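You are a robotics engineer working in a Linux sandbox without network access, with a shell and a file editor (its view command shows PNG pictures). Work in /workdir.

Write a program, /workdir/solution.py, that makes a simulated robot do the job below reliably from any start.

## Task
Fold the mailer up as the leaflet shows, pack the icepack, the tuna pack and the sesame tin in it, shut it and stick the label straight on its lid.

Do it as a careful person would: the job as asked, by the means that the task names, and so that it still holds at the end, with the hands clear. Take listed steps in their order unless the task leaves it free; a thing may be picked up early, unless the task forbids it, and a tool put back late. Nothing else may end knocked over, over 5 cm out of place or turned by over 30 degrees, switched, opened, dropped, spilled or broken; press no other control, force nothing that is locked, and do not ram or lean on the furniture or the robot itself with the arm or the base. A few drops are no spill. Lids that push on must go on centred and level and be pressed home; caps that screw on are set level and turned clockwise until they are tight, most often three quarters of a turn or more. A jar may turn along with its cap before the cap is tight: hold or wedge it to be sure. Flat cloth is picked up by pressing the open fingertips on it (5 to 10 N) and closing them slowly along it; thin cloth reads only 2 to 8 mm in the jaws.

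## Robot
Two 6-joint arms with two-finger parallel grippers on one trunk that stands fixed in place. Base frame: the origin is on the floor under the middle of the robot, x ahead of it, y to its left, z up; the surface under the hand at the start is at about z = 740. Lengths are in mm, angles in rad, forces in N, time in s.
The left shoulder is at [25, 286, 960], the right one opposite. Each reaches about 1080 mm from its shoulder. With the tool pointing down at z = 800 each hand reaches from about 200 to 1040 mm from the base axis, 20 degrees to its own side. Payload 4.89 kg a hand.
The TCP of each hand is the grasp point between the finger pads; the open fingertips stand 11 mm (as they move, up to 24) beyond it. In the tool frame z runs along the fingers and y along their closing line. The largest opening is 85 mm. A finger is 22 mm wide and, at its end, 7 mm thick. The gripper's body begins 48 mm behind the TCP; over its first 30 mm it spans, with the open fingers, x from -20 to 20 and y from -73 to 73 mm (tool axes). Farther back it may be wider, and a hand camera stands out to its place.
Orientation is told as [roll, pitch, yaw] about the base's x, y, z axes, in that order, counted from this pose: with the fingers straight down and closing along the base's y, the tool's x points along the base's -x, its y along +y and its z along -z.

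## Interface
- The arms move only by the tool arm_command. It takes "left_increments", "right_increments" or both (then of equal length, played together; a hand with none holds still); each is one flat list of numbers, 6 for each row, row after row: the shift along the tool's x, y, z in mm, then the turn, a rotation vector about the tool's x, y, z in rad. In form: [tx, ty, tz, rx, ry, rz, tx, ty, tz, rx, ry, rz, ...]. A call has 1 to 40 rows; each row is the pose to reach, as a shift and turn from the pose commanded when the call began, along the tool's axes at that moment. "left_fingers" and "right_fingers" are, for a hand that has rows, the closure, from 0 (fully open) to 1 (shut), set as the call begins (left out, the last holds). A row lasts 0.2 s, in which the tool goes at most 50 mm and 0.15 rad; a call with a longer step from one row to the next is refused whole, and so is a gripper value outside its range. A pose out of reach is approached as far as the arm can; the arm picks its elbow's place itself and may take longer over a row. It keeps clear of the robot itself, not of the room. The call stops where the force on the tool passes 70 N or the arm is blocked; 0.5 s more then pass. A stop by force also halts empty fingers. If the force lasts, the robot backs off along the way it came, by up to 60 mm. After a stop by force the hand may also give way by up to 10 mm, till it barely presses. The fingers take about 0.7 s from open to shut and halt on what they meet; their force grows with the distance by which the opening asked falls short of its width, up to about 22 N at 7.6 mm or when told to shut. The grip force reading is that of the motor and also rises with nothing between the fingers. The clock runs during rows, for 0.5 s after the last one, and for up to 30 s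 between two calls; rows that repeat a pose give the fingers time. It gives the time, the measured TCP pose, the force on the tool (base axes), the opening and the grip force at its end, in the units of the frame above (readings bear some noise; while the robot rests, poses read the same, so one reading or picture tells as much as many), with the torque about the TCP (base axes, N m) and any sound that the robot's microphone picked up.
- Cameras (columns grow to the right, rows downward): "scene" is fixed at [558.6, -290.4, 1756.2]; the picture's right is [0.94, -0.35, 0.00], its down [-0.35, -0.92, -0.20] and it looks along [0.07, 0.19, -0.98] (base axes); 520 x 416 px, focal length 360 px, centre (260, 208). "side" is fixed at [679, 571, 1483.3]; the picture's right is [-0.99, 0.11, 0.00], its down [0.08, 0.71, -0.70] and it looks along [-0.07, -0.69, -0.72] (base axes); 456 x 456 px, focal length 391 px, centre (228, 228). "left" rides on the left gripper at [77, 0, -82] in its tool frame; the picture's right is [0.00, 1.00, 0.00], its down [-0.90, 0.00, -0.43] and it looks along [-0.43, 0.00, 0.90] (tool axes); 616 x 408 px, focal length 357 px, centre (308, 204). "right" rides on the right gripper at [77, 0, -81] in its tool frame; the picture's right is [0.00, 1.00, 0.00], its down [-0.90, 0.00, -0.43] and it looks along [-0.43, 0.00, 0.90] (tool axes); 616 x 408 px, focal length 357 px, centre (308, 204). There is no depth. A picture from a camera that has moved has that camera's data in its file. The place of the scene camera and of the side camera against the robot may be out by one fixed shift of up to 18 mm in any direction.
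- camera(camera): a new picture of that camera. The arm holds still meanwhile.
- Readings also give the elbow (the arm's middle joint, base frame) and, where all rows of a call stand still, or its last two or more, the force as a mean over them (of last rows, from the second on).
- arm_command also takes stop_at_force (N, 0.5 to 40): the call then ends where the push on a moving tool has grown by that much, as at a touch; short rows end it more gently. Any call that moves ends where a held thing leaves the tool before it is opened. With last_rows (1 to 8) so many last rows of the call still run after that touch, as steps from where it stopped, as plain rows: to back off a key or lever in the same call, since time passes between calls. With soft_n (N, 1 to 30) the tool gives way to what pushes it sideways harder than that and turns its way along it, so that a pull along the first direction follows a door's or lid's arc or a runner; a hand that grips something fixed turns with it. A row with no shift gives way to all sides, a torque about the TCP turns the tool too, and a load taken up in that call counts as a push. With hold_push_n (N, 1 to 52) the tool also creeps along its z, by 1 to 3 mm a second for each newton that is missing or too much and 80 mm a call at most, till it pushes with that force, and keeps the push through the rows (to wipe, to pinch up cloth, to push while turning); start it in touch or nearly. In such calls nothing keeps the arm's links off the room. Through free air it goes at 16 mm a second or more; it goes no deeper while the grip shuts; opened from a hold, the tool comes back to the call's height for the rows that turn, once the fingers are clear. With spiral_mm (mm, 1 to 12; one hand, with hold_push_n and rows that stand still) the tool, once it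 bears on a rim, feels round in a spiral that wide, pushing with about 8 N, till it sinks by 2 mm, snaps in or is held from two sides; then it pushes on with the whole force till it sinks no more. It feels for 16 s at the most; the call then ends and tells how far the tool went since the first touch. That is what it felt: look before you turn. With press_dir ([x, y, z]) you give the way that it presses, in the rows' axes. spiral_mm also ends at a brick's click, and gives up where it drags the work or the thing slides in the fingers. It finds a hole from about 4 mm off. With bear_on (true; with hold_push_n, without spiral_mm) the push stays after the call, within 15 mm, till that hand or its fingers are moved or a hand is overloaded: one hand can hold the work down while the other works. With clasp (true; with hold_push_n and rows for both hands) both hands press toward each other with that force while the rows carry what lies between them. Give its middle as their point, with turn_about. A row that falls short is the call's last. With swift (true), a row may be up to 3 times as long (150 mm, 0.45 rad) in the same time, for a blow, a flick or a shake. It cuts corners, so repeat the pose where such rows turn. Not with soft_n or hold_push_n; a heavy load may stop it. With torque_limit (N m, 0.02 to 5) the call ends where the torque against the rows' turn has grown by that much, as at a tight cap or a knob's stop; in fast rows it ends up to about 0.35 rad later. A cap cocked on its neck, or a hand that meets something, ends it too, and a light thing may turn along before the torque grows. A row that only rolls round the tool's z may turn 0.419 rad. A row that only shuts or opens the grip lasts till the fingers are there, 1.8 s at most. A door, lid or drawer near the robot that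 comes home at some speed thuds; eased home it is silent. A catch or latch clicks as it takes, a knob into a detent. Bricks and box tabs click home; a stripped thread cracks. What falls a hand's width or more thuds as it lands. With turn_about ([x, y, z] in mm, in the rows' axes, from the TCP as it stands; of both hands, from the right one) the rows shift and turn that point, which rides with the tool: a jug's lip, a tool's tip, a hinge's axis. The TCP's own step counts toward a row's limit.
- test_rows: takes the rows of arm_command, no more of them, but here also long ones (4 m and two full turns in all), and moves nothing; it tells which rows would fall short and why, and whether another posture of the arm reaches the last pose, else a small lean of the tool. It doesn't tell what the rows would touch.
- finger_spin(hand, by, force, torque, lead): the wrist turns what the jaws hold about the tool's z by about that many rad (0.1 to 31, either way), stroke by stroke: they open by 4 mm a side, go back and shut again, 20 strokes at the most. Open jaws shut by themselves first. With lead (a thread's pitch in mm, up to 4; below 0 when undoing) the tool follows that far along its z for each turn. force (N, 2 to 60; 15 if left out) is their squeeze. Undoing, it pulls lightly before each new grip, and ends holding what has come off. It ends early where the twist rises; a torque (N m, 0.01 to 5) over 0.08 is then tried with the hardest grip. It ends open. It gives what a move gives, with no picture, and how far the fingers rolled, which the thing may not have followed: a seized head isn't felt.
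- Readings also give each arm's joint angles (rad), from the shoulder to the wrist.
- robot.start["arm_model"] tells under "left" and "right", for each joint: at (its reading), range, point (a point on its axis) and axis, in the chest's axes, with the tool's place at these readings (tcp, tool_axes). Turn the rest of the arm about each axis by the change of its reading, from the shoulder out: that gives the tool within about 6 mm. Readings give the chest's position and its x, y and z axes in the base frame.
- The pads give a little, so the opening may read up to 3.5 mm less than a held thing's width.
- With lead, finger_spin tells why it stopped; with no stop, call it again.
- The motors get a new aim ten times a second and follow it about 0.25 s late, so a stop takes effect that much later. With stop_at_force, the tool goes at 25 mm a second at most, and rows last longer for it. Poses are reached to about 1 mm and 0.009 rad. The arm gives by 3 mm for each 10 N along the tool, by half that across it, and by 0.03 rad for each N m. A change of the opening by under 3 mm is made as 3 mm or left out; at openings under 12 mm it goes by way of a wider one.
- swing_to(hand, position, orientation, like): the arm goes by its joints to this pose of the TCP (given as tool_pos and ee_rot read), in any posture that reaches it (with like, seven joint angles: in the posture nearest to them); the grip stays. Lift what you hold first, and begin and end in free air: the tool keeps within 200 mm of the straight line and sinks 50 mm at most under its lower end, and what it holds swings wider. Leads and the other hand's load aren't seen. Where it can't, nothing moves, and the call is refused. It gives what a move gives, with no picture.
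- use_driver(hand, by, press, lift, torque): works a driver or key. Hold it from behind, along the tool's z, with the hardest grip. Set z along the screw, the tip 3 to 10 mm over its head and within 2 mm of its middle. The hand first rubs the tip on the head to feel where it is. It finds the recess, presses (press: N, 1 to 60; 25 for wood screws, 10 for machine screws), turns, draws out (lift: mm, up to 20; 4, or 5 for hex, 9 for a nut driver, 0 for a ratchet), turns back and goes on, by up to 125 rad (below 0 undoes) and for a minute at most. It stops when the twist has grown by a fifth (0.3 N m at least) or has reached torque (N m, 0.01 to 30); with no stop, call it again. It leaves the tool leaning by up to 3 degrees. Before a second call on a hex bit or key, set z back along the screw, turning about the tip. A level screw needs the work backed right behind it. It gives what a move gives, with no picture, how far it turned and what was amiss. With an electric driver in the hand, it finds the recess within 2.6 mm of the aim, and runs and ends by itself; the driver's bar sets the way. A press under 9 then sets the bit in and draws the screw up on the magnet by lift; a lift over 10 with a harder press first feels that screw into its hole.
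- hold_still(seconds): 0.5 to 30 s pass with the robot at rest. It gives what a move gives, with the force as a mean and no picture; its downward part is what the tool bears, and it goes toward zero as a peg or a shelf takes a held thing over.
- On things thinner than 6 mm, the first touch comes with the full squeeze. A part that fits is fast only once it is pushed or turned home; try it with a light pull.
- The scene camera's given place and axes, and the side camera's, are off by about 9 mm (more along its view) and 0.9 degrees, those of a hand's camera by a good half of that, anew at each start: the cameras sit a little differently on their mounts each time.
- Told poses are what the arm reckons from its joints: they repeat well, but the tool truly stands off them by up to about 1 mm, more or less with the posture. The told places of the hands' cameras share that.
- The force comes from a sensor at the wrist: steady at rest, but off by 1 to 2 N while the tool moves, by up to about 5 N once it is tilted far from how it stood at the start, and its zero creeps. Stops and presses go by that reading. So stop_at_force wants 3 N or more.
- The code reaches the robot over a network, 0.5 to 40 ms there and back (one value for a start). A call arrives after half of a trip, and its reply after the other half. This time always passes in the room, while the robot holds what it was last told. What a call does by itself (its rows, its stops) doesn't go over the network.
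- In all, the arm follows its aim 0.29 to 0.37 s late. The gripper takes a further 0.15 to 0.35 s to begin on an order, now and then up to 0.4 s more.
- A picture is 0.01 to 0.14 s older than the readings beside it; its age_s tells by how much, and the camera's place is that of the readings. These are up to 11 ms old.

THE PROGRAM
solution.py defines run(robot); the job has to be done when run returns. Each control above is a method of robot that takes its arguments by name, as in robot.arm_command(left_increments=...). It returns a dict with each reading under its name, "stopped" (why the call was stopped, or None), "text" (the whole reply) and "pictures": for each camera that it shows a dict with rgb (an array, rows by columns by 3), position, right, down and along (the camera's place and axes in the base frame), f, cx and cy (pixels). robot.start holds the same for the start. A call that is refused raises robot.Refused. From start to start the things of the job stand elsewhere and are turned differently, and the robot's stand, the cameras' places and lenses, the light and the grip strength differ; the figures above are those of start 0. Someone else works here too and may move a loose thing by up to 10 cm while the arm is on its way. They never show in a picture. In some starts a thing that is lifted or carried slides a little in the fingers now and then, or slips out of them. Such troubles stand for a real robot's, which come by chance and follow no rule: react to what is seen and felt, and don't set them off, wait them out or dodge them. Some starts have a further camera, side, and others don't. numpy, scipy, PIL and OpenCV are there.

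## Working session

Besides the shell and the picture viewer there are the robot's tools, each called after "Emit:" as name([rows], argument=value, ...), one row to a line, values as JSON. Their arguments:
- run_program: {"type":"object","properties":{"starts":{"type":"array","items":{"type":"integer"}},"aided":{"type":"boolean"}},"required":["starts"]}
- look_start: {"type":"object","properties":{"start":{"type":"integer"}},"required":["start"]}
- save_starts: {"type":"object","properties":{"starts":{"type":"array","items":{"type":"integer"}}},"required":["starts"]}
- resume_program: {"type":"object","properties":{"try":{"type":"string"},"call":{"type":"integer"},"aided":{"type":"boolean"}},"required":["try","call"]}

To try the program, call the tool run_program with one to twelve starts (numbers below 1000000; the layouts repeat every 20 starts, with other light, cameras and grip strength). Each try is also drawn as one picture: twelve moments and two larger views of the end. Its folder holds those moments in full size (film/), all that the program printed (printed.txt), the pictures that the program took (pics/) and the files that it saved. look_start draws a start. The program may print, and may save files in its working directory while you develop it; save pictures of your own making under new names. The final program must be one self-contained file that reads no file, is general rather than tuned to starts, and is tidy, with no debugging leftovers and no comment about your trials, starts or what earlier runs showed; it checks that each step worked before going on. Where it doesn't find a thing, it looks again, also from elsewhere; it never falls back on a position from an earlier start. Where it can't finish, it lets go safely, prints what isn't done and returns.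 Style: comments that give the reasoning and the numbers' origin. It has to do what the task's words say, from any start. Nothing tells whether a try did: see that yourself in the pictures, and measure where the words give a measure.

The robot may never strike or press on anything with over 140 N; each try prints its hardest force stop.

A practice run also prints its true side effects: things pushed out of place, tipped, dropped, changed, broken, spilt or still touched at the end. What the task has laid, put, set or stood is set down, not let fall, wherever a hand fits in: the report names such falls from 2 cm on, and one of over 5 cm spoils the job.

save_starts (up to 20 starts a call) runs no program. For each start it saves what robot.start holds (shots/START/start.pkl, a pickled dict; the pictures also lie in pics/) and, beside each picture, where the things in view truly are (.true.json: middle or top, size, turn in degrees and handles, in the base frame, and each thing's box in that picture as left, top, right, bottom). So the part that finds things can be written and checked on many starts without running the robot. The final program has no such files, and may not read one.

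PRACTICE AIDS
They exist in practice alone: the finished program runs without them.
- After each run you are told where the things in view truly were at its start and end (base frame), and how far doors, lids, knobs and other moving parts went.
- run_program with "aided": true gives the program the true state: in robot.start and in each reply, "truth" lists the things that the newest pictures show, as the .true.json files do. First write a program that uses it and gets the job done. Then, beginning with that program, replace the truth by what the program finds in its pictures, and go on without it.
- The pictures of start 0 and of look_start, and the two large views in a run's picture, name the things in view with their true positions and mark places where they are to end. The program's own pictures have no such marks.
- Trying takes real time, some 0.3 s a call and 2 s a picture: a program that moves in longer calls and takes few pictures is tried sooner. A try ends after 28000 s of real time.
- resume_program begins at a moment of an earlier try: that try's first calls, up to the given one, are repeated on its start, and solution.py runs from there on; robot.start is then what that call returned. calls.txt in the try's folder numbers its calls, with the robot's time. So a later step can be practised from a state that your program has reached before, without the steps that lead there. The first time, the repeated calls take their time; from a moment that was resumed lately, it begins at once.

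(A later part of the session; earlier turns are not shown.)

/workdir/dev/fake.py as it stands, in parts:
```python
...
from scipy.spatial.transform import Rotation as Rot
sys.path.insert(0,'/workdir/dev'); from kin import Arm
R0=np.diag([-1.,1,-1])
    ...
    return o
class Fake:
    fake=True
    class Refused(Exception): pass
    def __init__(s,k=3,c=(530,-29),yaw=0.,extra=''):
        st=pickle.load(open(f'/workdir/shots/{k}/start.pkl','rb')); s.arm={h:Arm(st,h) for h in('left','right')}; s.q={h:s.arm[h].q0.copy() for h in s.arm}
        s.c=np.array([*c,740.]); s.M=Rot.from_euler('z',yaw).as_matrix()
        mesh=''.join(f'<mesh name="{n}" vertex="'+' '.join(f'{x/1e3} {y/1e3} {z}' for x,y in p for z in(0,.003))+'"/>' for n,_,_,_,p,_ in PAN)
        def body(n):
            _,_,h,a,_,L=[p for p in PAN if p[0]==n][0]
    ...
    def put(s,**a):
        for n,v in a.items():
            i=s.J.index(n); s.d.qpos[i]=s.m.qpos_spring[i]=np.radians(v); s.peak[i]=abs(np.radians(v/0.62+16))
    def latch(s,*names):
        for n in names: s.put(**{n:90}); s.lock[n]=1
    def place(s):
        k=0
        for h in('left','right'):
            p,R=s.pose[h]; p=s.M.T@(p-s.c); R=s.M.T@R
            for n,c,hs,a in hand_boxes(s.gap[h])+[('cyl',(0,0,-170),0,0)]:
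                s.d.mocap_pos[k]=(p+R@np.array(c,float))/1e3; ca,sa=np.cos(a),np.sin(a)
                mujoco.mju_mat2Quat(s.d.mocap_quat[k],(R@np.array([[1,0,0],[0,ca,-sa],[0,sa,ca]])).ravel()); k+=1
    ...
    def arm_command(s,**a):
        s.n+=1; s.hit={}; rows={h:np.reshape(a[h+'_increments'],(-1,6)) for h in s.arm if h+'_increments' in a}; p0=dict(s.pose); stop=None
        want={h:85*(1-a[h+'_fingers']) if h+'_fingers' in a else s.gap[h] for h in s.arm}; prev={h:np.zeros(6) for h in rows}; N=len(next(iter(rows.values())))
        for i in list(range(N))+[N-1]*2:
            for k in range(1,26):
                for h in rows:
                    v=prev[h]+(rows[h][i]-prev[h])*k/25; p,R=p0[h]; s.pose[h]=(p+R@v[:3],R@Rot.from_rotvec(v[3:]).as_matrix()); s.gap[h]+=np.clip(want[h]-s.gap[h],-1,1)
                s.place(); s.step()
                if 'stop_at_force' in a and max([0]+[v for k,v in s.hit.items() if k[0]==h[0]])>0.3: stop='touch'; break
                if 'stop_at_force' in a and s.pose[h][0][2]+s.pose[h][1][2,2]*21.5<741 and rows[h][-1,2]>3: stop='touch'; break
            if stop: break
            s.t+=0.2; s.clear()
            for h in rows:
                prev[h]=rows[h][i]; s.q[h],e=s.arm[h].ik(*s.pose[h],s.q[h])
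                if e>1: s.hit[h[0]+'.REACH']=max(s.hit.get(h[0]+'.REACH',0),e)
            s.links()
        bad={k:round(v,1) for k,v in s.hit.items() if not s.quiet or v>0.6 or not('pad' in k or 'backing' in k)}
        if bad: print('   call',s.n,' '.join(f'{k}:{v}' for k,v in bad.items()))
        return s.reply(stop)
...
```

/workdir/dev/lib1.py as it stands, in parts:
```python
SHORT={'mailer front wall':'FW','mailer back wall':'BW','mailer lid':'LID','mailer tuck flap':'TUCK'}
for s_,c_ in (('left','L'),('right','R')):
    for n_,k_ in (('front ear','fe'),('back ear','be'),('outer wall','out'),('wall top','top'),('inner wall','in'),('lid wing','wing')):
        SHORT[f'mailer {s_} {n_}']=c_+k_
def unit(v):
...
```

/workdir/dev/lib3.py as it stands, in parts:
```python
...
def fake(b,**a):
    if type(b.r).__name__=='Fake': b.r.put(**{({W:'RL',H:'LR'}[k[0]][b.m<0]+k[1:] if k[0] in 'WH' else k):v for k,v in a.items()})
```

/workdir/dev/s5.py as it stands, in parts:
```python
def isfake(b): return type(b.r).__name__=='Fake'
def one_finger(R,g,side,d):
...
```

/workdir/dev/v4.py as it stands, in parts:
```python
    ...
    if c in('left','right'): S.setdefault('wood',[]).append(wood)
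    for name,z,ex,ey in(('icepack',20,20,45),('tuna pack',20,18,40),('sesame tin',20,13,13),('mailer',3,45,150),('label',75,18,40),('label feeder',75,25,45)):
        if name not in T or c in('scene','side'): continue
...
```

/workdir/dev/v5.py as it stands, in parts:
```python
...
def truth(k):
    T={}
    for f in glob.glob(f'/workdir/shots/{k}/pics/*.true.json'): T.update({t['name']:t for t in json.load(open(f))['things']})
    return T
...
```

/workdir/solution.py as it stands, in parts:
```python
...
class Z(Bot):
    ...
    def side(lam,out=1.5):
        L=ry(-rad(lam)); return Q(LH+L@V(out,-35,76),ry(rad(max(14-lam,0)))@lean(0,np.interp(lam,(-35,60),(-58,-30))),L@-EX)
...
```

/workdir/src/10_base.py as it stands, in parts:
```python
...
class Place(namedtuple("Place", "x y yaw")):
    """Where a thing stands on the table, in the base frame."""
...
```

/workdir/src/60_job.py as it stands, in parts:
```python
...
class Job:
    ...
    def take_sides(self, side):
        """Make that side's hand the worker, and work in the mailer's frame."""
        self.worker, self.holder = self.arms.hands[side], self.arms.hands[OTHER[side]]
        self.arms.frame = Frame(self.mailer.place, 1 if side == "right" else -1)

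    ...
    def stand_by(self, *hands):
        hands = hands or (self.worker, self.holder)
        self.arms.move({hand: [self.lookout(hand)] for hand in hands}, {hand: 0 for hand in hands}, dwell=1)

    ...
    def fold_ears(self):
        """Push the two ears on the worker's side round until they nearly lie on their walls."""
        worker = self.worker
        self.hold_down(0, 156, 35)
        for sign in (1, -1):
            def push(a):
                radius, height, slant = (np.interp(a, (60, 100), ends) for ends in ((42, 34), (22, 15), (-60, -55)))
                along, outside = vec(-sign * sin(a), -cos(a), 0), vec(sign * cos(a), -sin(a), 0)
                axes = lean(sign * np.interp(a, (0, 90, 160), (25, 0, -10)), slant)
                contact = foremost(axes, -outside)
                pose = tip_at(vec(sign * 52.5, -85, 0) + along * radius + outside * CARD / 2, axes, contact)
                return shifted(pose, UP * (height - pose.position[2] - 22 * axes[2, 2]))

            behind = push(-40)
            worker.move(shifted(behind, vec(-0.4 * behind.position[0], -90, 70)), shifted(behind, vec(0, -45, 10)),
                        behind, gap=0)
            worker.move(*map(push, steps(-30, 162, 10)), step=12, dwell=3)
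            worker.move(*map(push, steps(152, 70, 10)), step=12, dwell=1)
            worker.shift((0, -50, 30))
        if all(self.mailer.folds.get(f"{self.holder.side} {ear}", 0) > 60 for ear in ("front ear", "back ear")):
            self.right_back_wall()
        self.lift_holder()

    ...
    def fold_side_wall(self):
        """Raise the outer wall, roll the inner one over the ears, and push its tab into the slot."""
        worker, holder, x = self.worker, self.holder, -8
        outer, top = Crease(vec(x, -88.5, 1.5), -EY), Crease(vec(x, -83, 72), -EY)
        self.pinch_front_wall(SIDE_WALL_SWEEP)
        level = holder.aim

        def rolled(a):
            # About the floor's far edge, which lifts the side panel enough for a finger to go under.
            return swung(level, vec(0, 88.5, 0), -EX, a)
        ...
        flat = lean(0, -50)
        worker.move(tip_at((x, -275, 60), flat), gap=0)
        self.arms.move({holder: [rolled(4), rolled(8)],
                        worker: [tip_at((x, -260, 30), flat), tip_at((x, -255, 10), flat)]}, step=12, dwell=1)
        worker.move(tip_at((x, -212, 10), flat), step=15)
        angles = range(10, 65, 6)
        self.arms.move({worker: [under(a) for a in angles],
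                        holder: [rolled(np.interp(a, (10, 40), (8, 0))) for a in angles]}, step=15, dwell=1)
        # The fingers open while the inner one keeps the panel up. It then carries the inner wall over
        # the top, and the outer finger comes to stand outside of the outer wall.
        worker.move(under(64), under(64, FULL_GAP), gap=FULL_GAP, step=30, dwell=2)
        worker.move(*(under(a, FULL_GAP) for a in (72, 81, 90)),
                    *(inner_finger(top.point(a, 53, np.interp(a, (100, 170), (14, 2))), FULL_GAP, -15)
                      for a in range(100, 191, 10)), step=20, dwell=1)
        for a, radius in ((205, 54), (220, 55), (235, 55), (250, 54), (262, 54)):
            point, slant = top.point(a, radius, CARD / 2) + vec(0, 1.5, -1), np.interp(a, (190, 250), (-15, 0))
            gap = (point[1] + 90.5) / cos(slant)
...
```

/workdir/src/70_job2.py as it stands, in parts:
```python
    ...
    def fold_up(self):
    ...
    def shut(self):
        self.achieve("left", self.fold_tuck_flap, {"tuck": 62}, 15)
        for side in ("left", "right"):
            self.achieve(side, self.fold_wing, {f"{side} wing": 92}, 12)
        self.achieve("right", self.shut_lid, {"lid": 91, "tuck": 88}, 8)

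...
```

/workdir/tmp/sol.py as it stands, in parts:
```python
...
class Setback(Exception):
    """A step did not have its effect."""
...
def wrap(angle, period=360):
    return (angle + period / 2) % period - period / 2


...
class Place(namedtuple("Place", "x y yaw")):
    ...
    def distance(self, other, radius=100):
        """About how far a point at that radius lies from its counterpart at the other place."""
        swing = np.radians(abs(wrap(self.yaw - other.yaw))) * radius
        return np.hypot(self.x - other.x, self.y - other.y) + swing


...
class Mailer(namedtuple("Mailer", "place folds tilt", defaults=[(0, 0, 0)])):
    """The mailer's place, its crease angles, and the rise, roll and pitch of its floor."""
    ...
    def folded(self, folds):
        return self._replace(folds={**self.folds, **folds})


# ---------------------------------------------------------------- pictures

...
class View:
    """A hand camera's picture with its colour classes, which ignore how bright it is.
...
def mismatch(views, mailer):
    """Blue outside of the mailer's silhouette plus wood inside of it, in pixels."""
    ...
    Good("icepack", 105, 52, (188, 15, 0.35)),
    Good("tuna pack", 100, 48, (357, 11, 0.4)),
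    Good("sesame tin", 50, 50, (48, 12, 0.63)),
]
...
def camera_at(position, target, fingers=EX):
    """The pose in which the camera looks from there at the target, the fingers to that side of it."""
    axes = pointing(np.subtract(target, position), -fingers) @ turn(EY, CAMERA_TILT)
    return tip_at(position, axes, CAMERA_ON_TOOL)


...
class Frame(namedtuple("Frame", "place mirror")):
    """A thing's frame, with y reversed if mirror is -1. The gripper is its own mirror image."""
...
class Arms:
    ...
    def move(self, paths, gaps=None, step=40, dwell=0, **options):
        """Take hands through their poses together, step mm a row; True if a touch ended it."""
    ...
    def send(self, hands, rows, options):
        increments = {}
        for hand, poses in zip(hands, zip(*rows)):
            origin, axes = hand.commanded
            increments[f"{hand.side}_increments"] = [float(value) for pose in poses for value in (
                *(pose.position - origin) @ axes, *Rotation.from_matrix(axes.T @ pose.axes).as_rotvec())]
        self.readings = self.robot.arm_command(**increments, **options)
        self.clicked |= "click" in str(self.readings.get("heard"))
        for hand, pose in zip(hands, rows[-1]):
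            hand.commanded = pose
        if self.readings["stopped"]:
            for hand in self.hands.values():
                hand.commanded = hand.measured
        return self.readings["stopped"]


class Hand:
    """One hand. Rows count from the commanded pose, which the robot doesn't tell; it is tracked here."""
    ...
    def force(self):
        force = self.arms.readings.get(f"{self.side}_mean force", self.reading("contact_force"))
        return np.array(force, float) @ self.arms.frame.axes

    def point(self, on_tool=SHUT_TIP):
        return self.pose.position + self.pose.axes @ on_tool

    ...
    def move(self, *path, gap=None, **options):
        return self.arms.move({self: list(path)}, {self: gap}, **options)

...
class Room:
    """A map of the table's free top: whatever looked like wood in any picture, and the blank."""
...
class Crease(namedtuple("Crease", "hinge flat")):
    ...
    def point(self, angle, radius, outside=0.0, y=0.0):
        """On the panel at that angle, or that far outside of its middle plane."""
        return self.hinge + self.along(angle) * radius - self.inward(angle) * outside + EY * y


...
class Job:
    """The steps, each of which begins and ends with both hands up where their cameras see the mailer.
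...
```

```bash
cd /workdir; cat > dev/sim.py <<'EOF_SRC'
"""Offline: the final code on the MuJoCo stand-in, perception replaced."""
import sys,glob; sys.path.insert(0,'/workdir/dev')
exec(''.join(open(f).read() for f in sorted(glob.glob('/workdir/src/*.py'))))
SHORT={'mailer front wall':'FW','mailer back wall':'BW','mailer lid':'LID','mailer tuck flap':'TUCK'}
MINE={'front':'FW','back':'BW','lid':'LID','tuck':'TUCK'}
for s_,c_ in (('left','L'),('right','R')):
    for n_,m_,k_ in (('front ear','front ear','fe'),('back ear','back ear','be'),('outer wall','outer','out'),('wall top','top','top'),('inner wall','inner','in'),('lid wing','wing','wing')):
        SHORT[f'mailer {s_} {n_}']=c_+k_; MINE[f'{s_} {m_}']=c_+k_
from fake import Fake
import fake as F
np.set_printoptions(suppress=True,linewidth=200,precision=1)
def require(c,m): pass
Hand.view=lambda s:None
_grip=Hand.grip
Hand.grip=lambda s,gap,dwell=4:_grip(s,gap or 3,dwell)
class NoRoom:
    def best_place(s,sw,now): return now,0
class SimJob(Job):
    def check_unmoved(s): pass
    def look(s,expected=None,hands=None):
        s.stand_by(*(hands or ())); r=s.arms.robot
        if expected:
            print('  got',{k:round(np.degrees(r.d.qpos[r.J.index(MINE[k])])) for k in expected})
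            r.put(**{MINE[k]:v for k,v in expected.items()}); s.mailer=s.mailer.folded(expected)
            for k in expected:
                if 'inner' in k: c=MINE[k][0]; r.latch('BW','FW',*[c+k for k in('fe','be','out','top','in')]); s.mailer=s.mailer.folded({'back':89})
    def achieve(s,side,action,*a,**k):
        print('==',getattr(action,'__name__','pack'),side); s.marks.append((getattr(action,'__name__','pack'),side,len(s.arms.robot.trace)))
        k['check']=None; super().achieve(side,action,*a,**k)
    def bring_blank_to_work(s): s.take_sides('right'); s.stand_by(); return 'right'
    def look_at_label(s):
        s.arms.frame=Frame(s.label._replace(yaw=0),1); s.worker.move(camera_at((0,10,300),(0,0,FEEDER_HEIGHT),-EY),gap=0); s.arms.frame=Frame(s.label,1)
    def label_slip(s,v): return Pose(np.zeros(3),np.eye(3))
def fit_mailer(v,g,*a,**k): return g,999
def new(k=3,c=(530,-29),yaw=0):
    import json,pickle
    r=Fake(k,c,np.radians(yaw)); r.quiet=True; j=SimJob(r); j.marks=[]; j.mailer=Mailer(Place(*c,yaw),{}); j.room=NoRoom(); j.take_sides('right')
    T={t['name']:t for f in glob.glob(f'/workdir/shots/{k}/pics/*.true.json') for t in json.load(open(f))['things']}
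    j.goods={g:Place(*T[g.name]['centre'][:2],T[g.name]['yaw']) for g in GOODS}; j.label=Place(*T['label']['centre'][:2],T['label']['yaw']+90); j.T=T
    global find_good
    find_good=lambda v,g,t:j.goods[g]
    return r,j
exec(sys.stdin.read())
EOF_SRC
cat > tmp/a.py <<'EOF_SRC'
r,j=new()
j.fold_up(); j.achieve("left", j.bend_lid_back, {"lid": -34}, 12); j.shut()
import pickle; pickle.dump((r.trace,j.marks),open('/workdir/tmp/trace.pkl','wb'))
EOF_SRC
time python3 dev/sim.py < tmp/a.py 2>&1 | cut -c1-170
```

```text
== fold_back_wall right
   call 7 r.pad>Rwing:0.7 r.pad>table:1.6
   call 8 r.pad>Rwing:0.7
   call 9 r.pad>Rwing:0.7
   call 10 r.pad>Rwing:0.7
  got {'back': 0, 'left back ear': 0, 'right back ear': 0}
== fold_front_wall right
   call 28 r.pad>table:1.6
   call 34 r.pad>FW:0.8
   call 35 r.pad>FW:1.4
   call 46 r.pad>FW:1.4
  got {'front': 91, 'left front ear': -4, 'right front ear': -4}
== fold_ears right
  got {'right front ear': 89, 'right back ear': 88}
== fold_ears left
   call 74 l.pad>TUCK:0.7
   call 75 l.pad>TUCK:0.7
  got {'left front ear': 89, 'left back ear': 89}
== fold_side_wall right
   call 93 r.pad>Rfe:1.9 r.link>Rfe:0.7
   call 94 r.pad>Rfe:1.6 r.link>Rfe:0.3 r.pad>Rout:1.7 r.pad>base:8.5 r.backing>Rout:7.5 r.pad>table:11.4 r.backing>base:7.6 r.link>Rbe:0.0 r.backing>table:4.4
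   call 95 r.pad>Rfe:1.5 r.link>Rfe:0.1 r.pad>Rout:1.6 r.backing>Rout:7.5 r.link>Rbe:0.0 r.pad>table:11.4 r.pad>base:8.5 r.backing>table:4.4 r.backing>base:7.6
   call 96 r.pad>Rfe:1.0 r.pad>Rout:13.2 r.backing>Rout:7.6 r.link>Rbe:0.0 r.pad>table:11.2 r.pad>base:14.4 r.backing>table:4.3 r.backing>base:7.5
   call 97 r.pad>Rout:9.3 r.backing>Rout:1.0
  got {'right outer': 0, 'right top': 56, 'right inner': 0}
== fold_side_wall left
   call 114 r.pad>FW:0.7
   call 118 l.pad>Lfe:1.9 l.link>Lfe:0.7
   call 119 l.pad>Lfe:1.6 l.link>Lfe:0.3 l.link>Lbe:5.0 l.pad>Lout:1.7 l.pad>base:8.5 l.backing>Lout:7.5 l.pad>table:11.4 l.backing>base:7.6 l.backing>table:4.4
   call 120 l.pad>Lfe:1.5 l.pad>Lout:1.6 l.backing>Lout:7.5 l.link>Lfe:0.1 l.link>Lbe:0.0 l.pad>table:11.4 l.pad>base:8.5 l.backing>table:4.4 l.backing>base:7.6
   call 121 l.pad>Lfe:1.0 l.pad>Lout:13.2 l.backing>Lout:7.6 l.link>Lbe:0.4 l.pad>table:11.2 l.backing>table:4.3 l.pad>base:14.4 l.backing>base:7.5
   call 122 l.pad>Lout:9.3 l.backing>Lout:1.0
   call 123 l.small>TUCK:0.7
   call 124 l.small>TUCK:0.0
   call 125 l.small>TUCK:0.2
   call 126 l.small>TUCK:0.0
   call 127 l.small>TUCK:0.0
   call 128 l.small>TUCK:0.1
  got {'left outer': 0, 'left top': 56, 'left inner': 0}
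== bend_lid_back left
   call 133 r.pad>FW:0.8 l.pad>LID:0.7
   call 134 l.pad>LID:0.8 r.pad>FW:0.9
  got {'lid': -38}
== fold_tuck_flap left
   call 145 l.pad>TUCK:4.7 r.pad>FW:2.7 l.link>TUCK:5.2 l.follower>TUCK:4.2
   call 146 l.pad>TUCK:1.1
  got {'tuck': 66}
== fold_wing left
   call 160 l.pad>Lwing:1.0
   call 166 l.link>LID:0.3
   call 167 l.link>LID:0.4
   call 168 l.pad>Lwing:1.2
   call 169 l.pad>Lwing:1.1 l.link>LID:0.4
   call 170 l.pad>Lwing:1.4
  got {'left wing': 95}
== fold_wing right
   call 181 l.pad>FW:0.7
   call 183 r.pad>Rwing:1.0
   call 189 r.link>LID:0.3
   call 190 r.link>LID:0.4
   call 191 r.pad>Rwing:1.2
   call 192 r.pad>Rwing:1.1 r.link>LID:0.3
   call 193 r.pad>Rwing:1.4
  got {'right wing': 95}
== shut_lid right
   call 203 r.link>LID:0.4
   call 204 r.pad>LID:0.7
   call 211 r.pad>TUCK:0.7
   call 212 r.pad>TUCK:1.1
   call 213 r.pad>TUCK:1.0
   call 217 r.pad>LID:0.9
   call 218 r.pad>LID:1.8
   call 219 r.pad>LID:4.9 r.pad>TUCK:3.8
  got {'lid': 64, 'tuck': 36}
real	1m2.979s
user	1m1.939s
sys	0m0.200s
```

```bash
cd /workdir; cat dev/s3.py | sed -n 1,43p | cut -c1-220; python3 - <<'EOF_PY'
p='/workdir/dev/fake.py'; s=open(p).read()
s=s.replace("if bad: print('   call',s.n,","if bad: print('   call',s.n,where(),")
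s=s.replace("class Fake:","""def where():
    f=sys._getframe()
    while f and not type(f.f_locals.get('self')).__name__.endswith('Job'): f=f.f_back
    return f'{f.f_code.co_name}:{f.f_lineno}' if f else ''
class Fake:""")
open(p,'w').write(s)
p='/workdir/dev/sim.py'; s=open(p).read()
s=s.replace("    def check_unmoved(s): pass\n","""    def check_unmoved(s): pass
    def lift_by_edge(s,c,*a):
        pad=super().lift_by_edge(c,*a); s.arms.robot.put(**({'BW':10} if c is BACK else {'FW':15})); return pad
""")
open(p,'w').write(s)
EOF_PY
```

```text
def pinch_front(b,via=()):
    R=lean(0,30,(0,1,0)); off=(0,0,tipz(3)); p=V(-51.5,45,48)
    b.mv(H,list(via)+[P(p+V(-3,25,60),R,off)],gap=58); b.sync(H)
    b.mv(H,[P(p+V(-3,10,20),R,off),P(p,R,off)],step=15,hold=1)
    b.mv(H,[P(p,R,off)],gap=3 if type(b.r).__name__=='Fake' else 0,hold=5); b.log('pinched',[H])
def side_wall(b,x=-8):
    e=-EY; Hn=V(x,-88.5,1.5); T=V(x,-83,72); p0,R0_=b.aim(H); piv=V(0,88.5,0)
    def rolled(a): t=rx(-rad(a)); return piv+t@(p0-piv),t@R0_
    Ru=lean(0,-50)
    b.mv(W,[P((x,-275,60),Ru)],gap=0)
    if type(b.r).__name__=='Fake':
        b.r.put(**{'Rout' if b.m>0 else 'Lout':18}); b.mv(W,[P((x,-255,10),Ru),P((x,-212,10),Ru)],step=15)
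    else:
        b.go({H:[rolled(4),rolled(8)],W:[P((x,-260,30),Ru),P((x,-255,10),Ru)]},step=12,hold=1); b.log('rolled',[H])
        b.mv(W,[P((x,-212,10),Ru)],step=15)
    def up(a,g=0): return P(arc(Hn,e,a,122,8 if g==0 else 14),lean(np.interp(a,(30,80),(0,-8)),np.interp(a,(25,70),(-50,-15))),(0,g/2,tipz(g)))
    A=np.arange(10,65,6)
    b.go({W:[up(a) for a in A],H:[rolled(np.interp(a,(10,40),(8,0))*(type(b.r).__name__!='Fake')) for a in A]},step=15,hold=1); b.log('up',[W,H])
    def ps(p,g,ly): return P(p,lean(-8,ly),(0,g/2,tipz(g)))
    p,R=up(64); q,_=up(64,85)
    b.mv(W,[(p,R),((p+q)/2,R),(q,R)],gap=85,hold=2); b.log('opened')
    b.mv(W,[up(a,85) for a in np.arange(72,91,9)]+[ps(arc(T,e,a,53,np.interp(a,(100,170),(14,2))),85,-15) for a in np.arange(100,191,10)],step=20,hold=1); b.log('190')
    for a,r in ((205,54),(220,55),(235,55),(250,54),(262,54)):
        p=arc(V(x,-81.5,71),e,a,r,1.5); ly=np.interp(a,(190,250),(-15,0)); g=(p[1]+90.5)/np.cos(rad(ly))
        b.mv(W,[ps(p,g,ly)],gap=g,step=4,hold=1)
    b.mv(W,[ps((x,-80,18),10,0)],gap=0,hold=4); b.log('pinch')
    b.rel(W,(0,0,-28),step=3.5,hold=2); b.log('slip')
    b.mv(W,[b.at(W)],step=5); b.mv(W,[b.aim(W)],gap=30,hold=3)
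    R=lean(-5,0); b.mv(W,[P((x,-84,95),lean(-8,0))]); b.log('open')
    b.mv(W,[Q((0,-84,84),R,-UP)],gap=0,hold=3)
    b.mv(W,[Q((0,-84,z),R,-UP) for z in (76,73,70,67)],step=3,hold=2); b.log('seat')
    b.rel(W,(0,0,30),step=10)
def nudge(b,to=108):
    R=lean(12,-20); Hn=V(51.5,-35,1.5)
    def ps(a,out=1.5): return Q(arc(Hn,EX,a,205,out),R,-EX)
    p,_=ps(68)
    b.mv(W,[(V(30,-190,230),R),(p+V(0,-80,50),R),(p,R)]+[ps(a) for a in np.arange(74,to+1,6)],gap=0,hold=1); b.log('nudge')
    b.mv(W,[ps(a) for a in np.arange(to-6,79,-6)],step=15); b.rel(W,(0,-130,30)); b.log('nudged')
def park(b,h):
    s=1 if h==H else -1
    b.mv(h,[P((-10,s*230,170),lean(0,s*40))])
def unpinch_front(b):
    b.mv(H,[b.aim(H)],gap=30,hold=2); b.rel(H,(0,35,60)); b.mv(H,[P((-50,130,170),lean(0,35,(-1,1,0))),P((-10,230,170),lean(0,40))])
```

```bash
cd /workdir; ls runs/042_start43/pics | head; cat runs/042_start43/pics/$(ls runs/042_start43/pics | grep json | sed -n 8p) | head -c 600; echo; head -5 runs/042_start43/calls.txt | cut -c1-200; df -h /workdir | tail -1; du -sh runs; python3 dev/sim.py <<'EOF_PY' 2>&1 | cut -c1-170
r,j=new()
j.stand_by()
f={k:90 for k in MINE if not('wing' in k or k in('lid','tuck'))}; j.look(f); j.look({'lid':-34})
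j.achieve("left", j.fold_tuck_flap, {"tuck": 62}, 15)
EOF_PY
```

```text
000_left.json
000_left.png
000_right.json
000_right.png
000_scene.json
000_scene.png
000_side.json
000_side.png
028_side.json
028_side.png
{"position": [244.4, -282.0, 2107.4], "right": [0.4593, -0.8883, 0.0], "down": [-0.8244, -0.4263, -0.3723], "along": [0.3307, 0.171, -0.9281], "f": 571.5, "cx": 260.0, "cy": 208.0, "age_s": 0.042}
1 2.1 s arm_command
2 3.9 s arm_command
3 6.4 s arm_command
4 11.0 s arm_command
5 12.8 s arm_command
/dev/vda        252G  2.0G   80G   3% /
473M	runs
  got {'front': 0, 'back': 0, 'left front ear': 0, 'left back ear': 0, 'left outer': 0, 'left top': 0, 'left inner': 0, 'right front ear': 0, 'right back ear': 0, 'right 
  got {'lid': 0}
== fold_tuck_flap left
   call 10 fold_tuck_flap:1268 l.pad>TUCK:4.6 l.link>TUCK:5.1 l.follower>TUCK:4.1
   call 11 fold_tuck_flap:1269 l.pad>TUCK:1.1
  got {'tuck': 66}
```

```bash
cd /workdir; sed -n 1268p tmp/sol.py; cat > dev/tail.py <<'EOF_SRC'


# ================================================================ development only
import sys, pickle, traceback, time
np.set_printoptions(suppress=True, linewidth=200, precision=1)
TRUE_NAME = {"front": "front wall", "back": "back wall", "lid": "lid", "tuck": "tuck flap"}
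for _s in ("left", "right"):
    for _m, _n in (("front ear", "front ear"), ("back ear", "back ear"), ("outer", "outer wall"), ("top", "wall top"), ("inner", "inner wall"), ("wing", "lid wing")):
        TRUE_NAME[f"{_s} {_m}"] = f"{_s} {_n}"
def short(n): return n if " " not in n else "".join(w[0] for w in n.split())
class Dev:
    T, calls, records, job, clock = {}, 0, [], None, 0
class Spy:
    def __init__(s, robot): s.r, s.start, s.Refused = robot, robot.start, robot.Refused; s.note(robot.start)
    def note(s, r):
        for t in r.get("truth", []):
            old = Dev.T.get(t["name"])
            if old and t["name"] in ("mailer", "icepack", "tuna pack", "sesame tin", "label", "goods tray", "label feeder") and np.linalg.norm(np.subtract(old["centre"], t["centre"])) > 12:
                print("      moved:", t["name"], old["centre"], old["yaw"], "->", t["centre"], t["yaw"], "tilt", t["tilt"])
            Dev.T[t["name"]] = t
        Dev.clock = r.get("clock", Dev.clock)
        return r
    def camera(s, camera):
        Dev.calls += 1; r = s.note(s.r.camera(camera=camera)); r["pictures"][camera]["call"] = Dev.calls; return r
    def arm_command(s, **a):
        Dev.calls += 1; r = s.note(s.r.arm_command(**a)); f = sys._getframe()
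        while f and not isinstance(f.f_locals.get("self"), Job): f = f.f_back
        o = f"   {Dev.calls} {f.f_code.co_name}:{f.f_lineno} t{r['clock']:.0f}"; j = Dev.job; keep, j.arms.readings = j.arms.readings, r
        for h in j.arms.hands.values():
            if h.side + "_increments" in a: o += f" |{h.side[0]} {h.point().round().astype(int)} F{h.force.round().astype(int)} g{h.gap:.1f}"
        j.arms.readings = keep
        now = {t["name"]: t for t in r.get("truth", [])}
        for n, tn in TRUE_NAME.items():
            v = now.get("mailer " + tn, {}).get("now")
            if v is not None and abs(v - Dev.shown.get(n, 0)) > 2: o += f" {short(n)}={v:.0f}"; Dev.shown[n] = v
        if r["stopped"]: o += " STOP " + r["stopped"][:70]
        if r.get("heard"): o += f" HEARD {r['heard']}"
        print(re.sub(r"(?<=\S) +", " ", o).replace("[ ", "[")); return r
Dev.shown = {}
def true_mailer():
    if "mailer" not in Dev.T: return None
    t = Dev.T["mailer"]
    return Mailer(Place(*t["centre"][:2], wrap(t["yaw"] + 90)), {n: Dev.T["mailer " + tn]["now"] for n, tn in TRUE_NAME.items() if "mailer " + tn in Dev.T})
_View = View.__init__
def _init(s, camera, picture, mount): _View(s, camera, picture, mount); s.call = picture.get("call")
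View.__init__ = _init
def plain(m): return m and (tuple(m.place), dict(m.folds), tuple(m.tilt))
def record(kind, views, **k):
    Dev.records.append(dict(kind=kind, views=[(v.call, v.camera, v.mount.copy()) for v in views], truth=dict(Dev.T), **k))
def compare(m):
    t = true_mailer()
    if not t: return f"{np.array(m.place)} " + " ".join(f"{short(n)}={a:.0f}" for n, a in m.folds.items())
    return f"{np.array(m.place)} err{np.subtract(m.place, t.place)} " + " ".join(f"{short(n)}={m.folds.get(n, 0):.0f}({a:.0f})" for n, a in t.folds.items() if abs(m.folds.get(n, 0) - a) > 4)
_locate = Job.locate
def locate(s, views, expected):
    record("locate", views, before=plain(s.mailer), expected=expected); t0 = time.time()
    m, seen = _locate(s, views, expected)
    print(f"  look@{views[0].call} seen={seen} misfit={mismatch(views, m) / max(1, sum(np.count_nonzero(v.card) for v in views)):.3f} {time.time() - t0:.1f}s", compare(m))
    if TRUST_TRUTH:
        t = true_mailer()
        if m.place.distance(t.place) > 3.5: m = m._replace(place=t.place)
        m = m._replace(folds={n: t.folds.get(n, a) if abs(t.folds.get(n, a) - a) > 4 else a for n, a in m.folds.items()}); seen = True
    return m, seen
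Job.locate = locate
_fit = fit_mailer
def fit_mailer(views, guess, loose=None, mounts=None):
    m, n = _fit(views, guess, loose, mounts); who = sys._getframe(1).f_code.co_name
    if who not in ("locate", "<lambda>"):
        record(who, views, before=plain(guess)); print(f"  {who}@{views[0].call} support={n}", compare(m) if who != "check_unmoved" else f"moved {m.place.distance(guess.place):.1f}", mounts or "")
    return m, n
_good = find_good
def find_good(views, good, top):
    p = _good(views, good, top); t = Dev.T.get(good.name); record("good", views, good=good.name, top=top)
    print(f"  {good.name}@{views[0].call}", p and np.array(p), t and (t["centre"], wrap(t["yaw"], 180), t["tilt"])); return p
_label = fit_label
def fit_label(views, middle, axes, spread):
    m, a, n = _label(views, middle, axes, spread); t = Dev.T.get("label"); record("label", views, middle=middle, axes=axes, spread=spread)
    print(f"  label@{views[0].call} {m} shift{(m - middle) @ axes} yaw {np.degrees(np.arctan2(-a[0, 1], a[1, 1])):.1f} support {n:.2f}", t and (t["centre"], t["yaw"] + 90, t["tilt"])); return m, a, n
_achieve = Job.achieve
def achieve(s, side, action, *a, **k):
    print("==", getattr(action, "__name__", None) or action.args[0].name, side, "call", Dev.calls, "t", Dev.clock); _achieve(s, side, action, *a, **k)
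Job.achieve = achieve
def _setback(s, *a): Exception.__init__(s, *a); print("  !! SETBACK", *a)
Setback.__init__ = _setback
_job = Job.__init__
def _jinit(s, robot): Dev.job = s; _job(s, robot)
Job.__init__ = _jinit
_best = Room.best_place
def best_place(s, sweeps, now):
    p, m = _best(s, sweeps, now); print("  best place", np.array(p), round(m, 1), "edge", s.edge); return p, m
Room.best_place = best_place
_run = run
def run(robot):
    keep, sys.stdout = sys.stdout, open("log.txt", "w")
    try: (DEV_RUN or _run)(Spy(robot))
    except Exception: traceback.print_exc(file=sys.stdout)
    finally:
        sys.stdout.close(); sys.stdout = keep; pickle.dump(Dev.records, open("records.pkl", "wb"))
        lines = open("log.txt").read().split("\n"); print("\n".join([l for l in lines if "SETBACK" in l][:6] + lines[-2:-1])[:900])
DEV_RUN = None
EOF_SRC
cat > dev/build <<'EOF_SRC'
#!/bin/bash
# build [truth|dev|final] [extra file]
cd /workdir
case $1 in
 final) cat src/*.py > solution.py;;
 truth) (cat src/*.py dev/tail.py; echo "TRUST_TRUTH = True"; [ -n "$2" ] && cat $2) > solution.py;;
 *) (cat src/*.py dev/tail.py; echo "TRUST_TRUTH = False"; [ -n "$2" ] && cat $2) > solution.py;;
esac
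python3 -c "import runpy; runpy.run_path('solution.py'); print('loads')"
EOF_SRC
chmod +x dev/build; dev/build truth
```

```text
        worker.move(*map(pinch, steps(start, 122, 7)), dwell=2)
loads
```

Emit:
run_program(starts=[43], aided=true)

```text
start 43: the program ran to its end; ended at 350 s after 161 calls; force stops 0; side effects: kit box right inner is still touched; picture: runs/043_start43/film.png
truly, at the start (base frame, mm): mailer middle [530.0, -29.0, 741.0], turned -93.0 degrees; icepack middle [795.0, 201.0, 752.0], turned -140.0 degrees; mailer inside top [534.0, -29.0, 743.0], turned -93.0 degrees; tuna pack middle [689.0, 328.0, 752.0], turned -140.0 degrees; sesame tin middle [742.0, 265.0, 752.0], turned -140.0 degrees; label middle [595.0, -463.0, 815.0], turned -75.0 degrees; mailer right lid wing middle [695.0, -141.0, 741.0], turned to 0.0 degrees (shut 90.0, open 0.0); mailer right back ear middle [609.0, -141.0, 741.0], turned to 0.0 degrees (shut 90.0, open 0.0); mailer lid middle [701.0, -38.0, 741.0], turned to -0.0 degrees (shut 90.0, open 0.0); mailer tuck flap middle [782.0, -42.0, 741.0], turned to -0.0 degrees (shut 90.0, open 0.0); mailer back wall middle [616.0, -34.0, 741.0], turned to -0.0 degrees (shut 90.0, open 0.0); mailer right wall top middle [521.0, -191.0, 741.0], turned to -0.0 degrees (shut 90.0, open 0.0); mailer right outer wall middle [523.0, -153.0, 741.0], turned to -0.0 degrees (shut 90.0, open 0.0); mailer right inner wall middle [520.0, -228.0, 741.0], turned to -0.0 degrees (shut 90.0, open 0.0); label feeder middle [653.0, -447.0, 777.0], turned -75.0 degrees; mailer left inner wall middle [540.0, 170.0, 741.0], turned to -0.0 degrees (shut 90.0, open 0.0)
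truly, at the end (base frame, mm): mailer middle [443.0, -432.0, 845.0], turned 0.0 degrees; icepack middle [795.0, 201.0, 752.0], turned -140.0 degrees; mailer inside top [443.0, -428.0, 845.0], turned 0.0 degrees; tuna pack middle [689.0, 328.0, 752.0], turned -140.0 degrees; sesame tin middle [742.0, 265.0, 752.0], turned -140.0 degrees; label middle [595.0, -463.0, 815.0], turned -75.0 degrees; mailer right inner wall middle [540.0, -421.0, 1017.0], turned to -21.6 degrees (shut 90.0, open 0.0); mailer right wall top middle [522.0, -423.0, 985.0], turned to 13.7 degrees (shut 90.0, open 0.0); mailer right outer wall middle [508.0, -428.0, 950.0], turned to 13.5 degrees (shut 90.0, open 0.0); mailer tuck flap middle [345.0, -246.0, 914.0], turned to 1.3 degrees (shut 90.0, open 0.0); mailer right front ear middle [455.0, -444.0, 943.0], turned to 84.3 degrees (shut 90.0, open 0.0); mailer right back ear middle [481.0, -378.0, 926.0], turned to 82.4 degrees (shut 90.0, open 0.0); mailer right lid wing middle [453.0, -302.0, 964.0], turned to 0.8 degrees (shut 90.0, open 0.0); mailer lid middle [393.0, -302.0, 880.0], turned to 1.9 degrees (shut 90.0, open 0.0); mailer front wall middle [397.0, -464.0, 878.0], turned to 84.6 degrees (shut 90.0, open 0.0); mailer back wall middle [442.0, -362.0, 845.0], turned to 72.2 degrees (shut 90.0, open 0.0)
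truly, parts that move: mailer right lid wing turns from 90 (shut) to 0 (open) degrees: 0 at the start, 0 to 6.4 on the way, 0.8 at the end; mailer right back ear turns from 90 (shut) to 0 (open) degrees: 0 at the start, -25.4 to 156.9 on the way, 82.4 at the end; mailer lid turns from 90 (shut) to 0 (open) degrees: -0 at the start, -2 to 15.8 on the way, 1.9 at the end; mailer tuck flap turns from 90 (shut) to 0 (open) degrees: -0 at the start, -0 to 3 on the way, 1.3 at the end; mailer back wall turns from 90 (shut) to 0 (open) degrees: -0 at the start, -0 to 148.7 on the way, 72.2 at the end; mailer right wall top turns from 90 (shut) to 0 (open) degrees: -0 at the start, -0 to 71.8 on the way, 13.7 at the end; mailer right outer wall turns from 90 (shut) to 0 (open) degrees: -0 at the start, -0.1 to 90.3 on the way, 13.5 at the end; mailer right inner wall turns from 90 (shut) to 0 (open) degrees: -0 at the start, -33.6 to 119.5 on the way, -21.6 at the end
  !! SETBACK the right hand fell short of its pose
Stopped: the right hand fell short of its pose. Not done: folding, packing, shutting, labelling.
```

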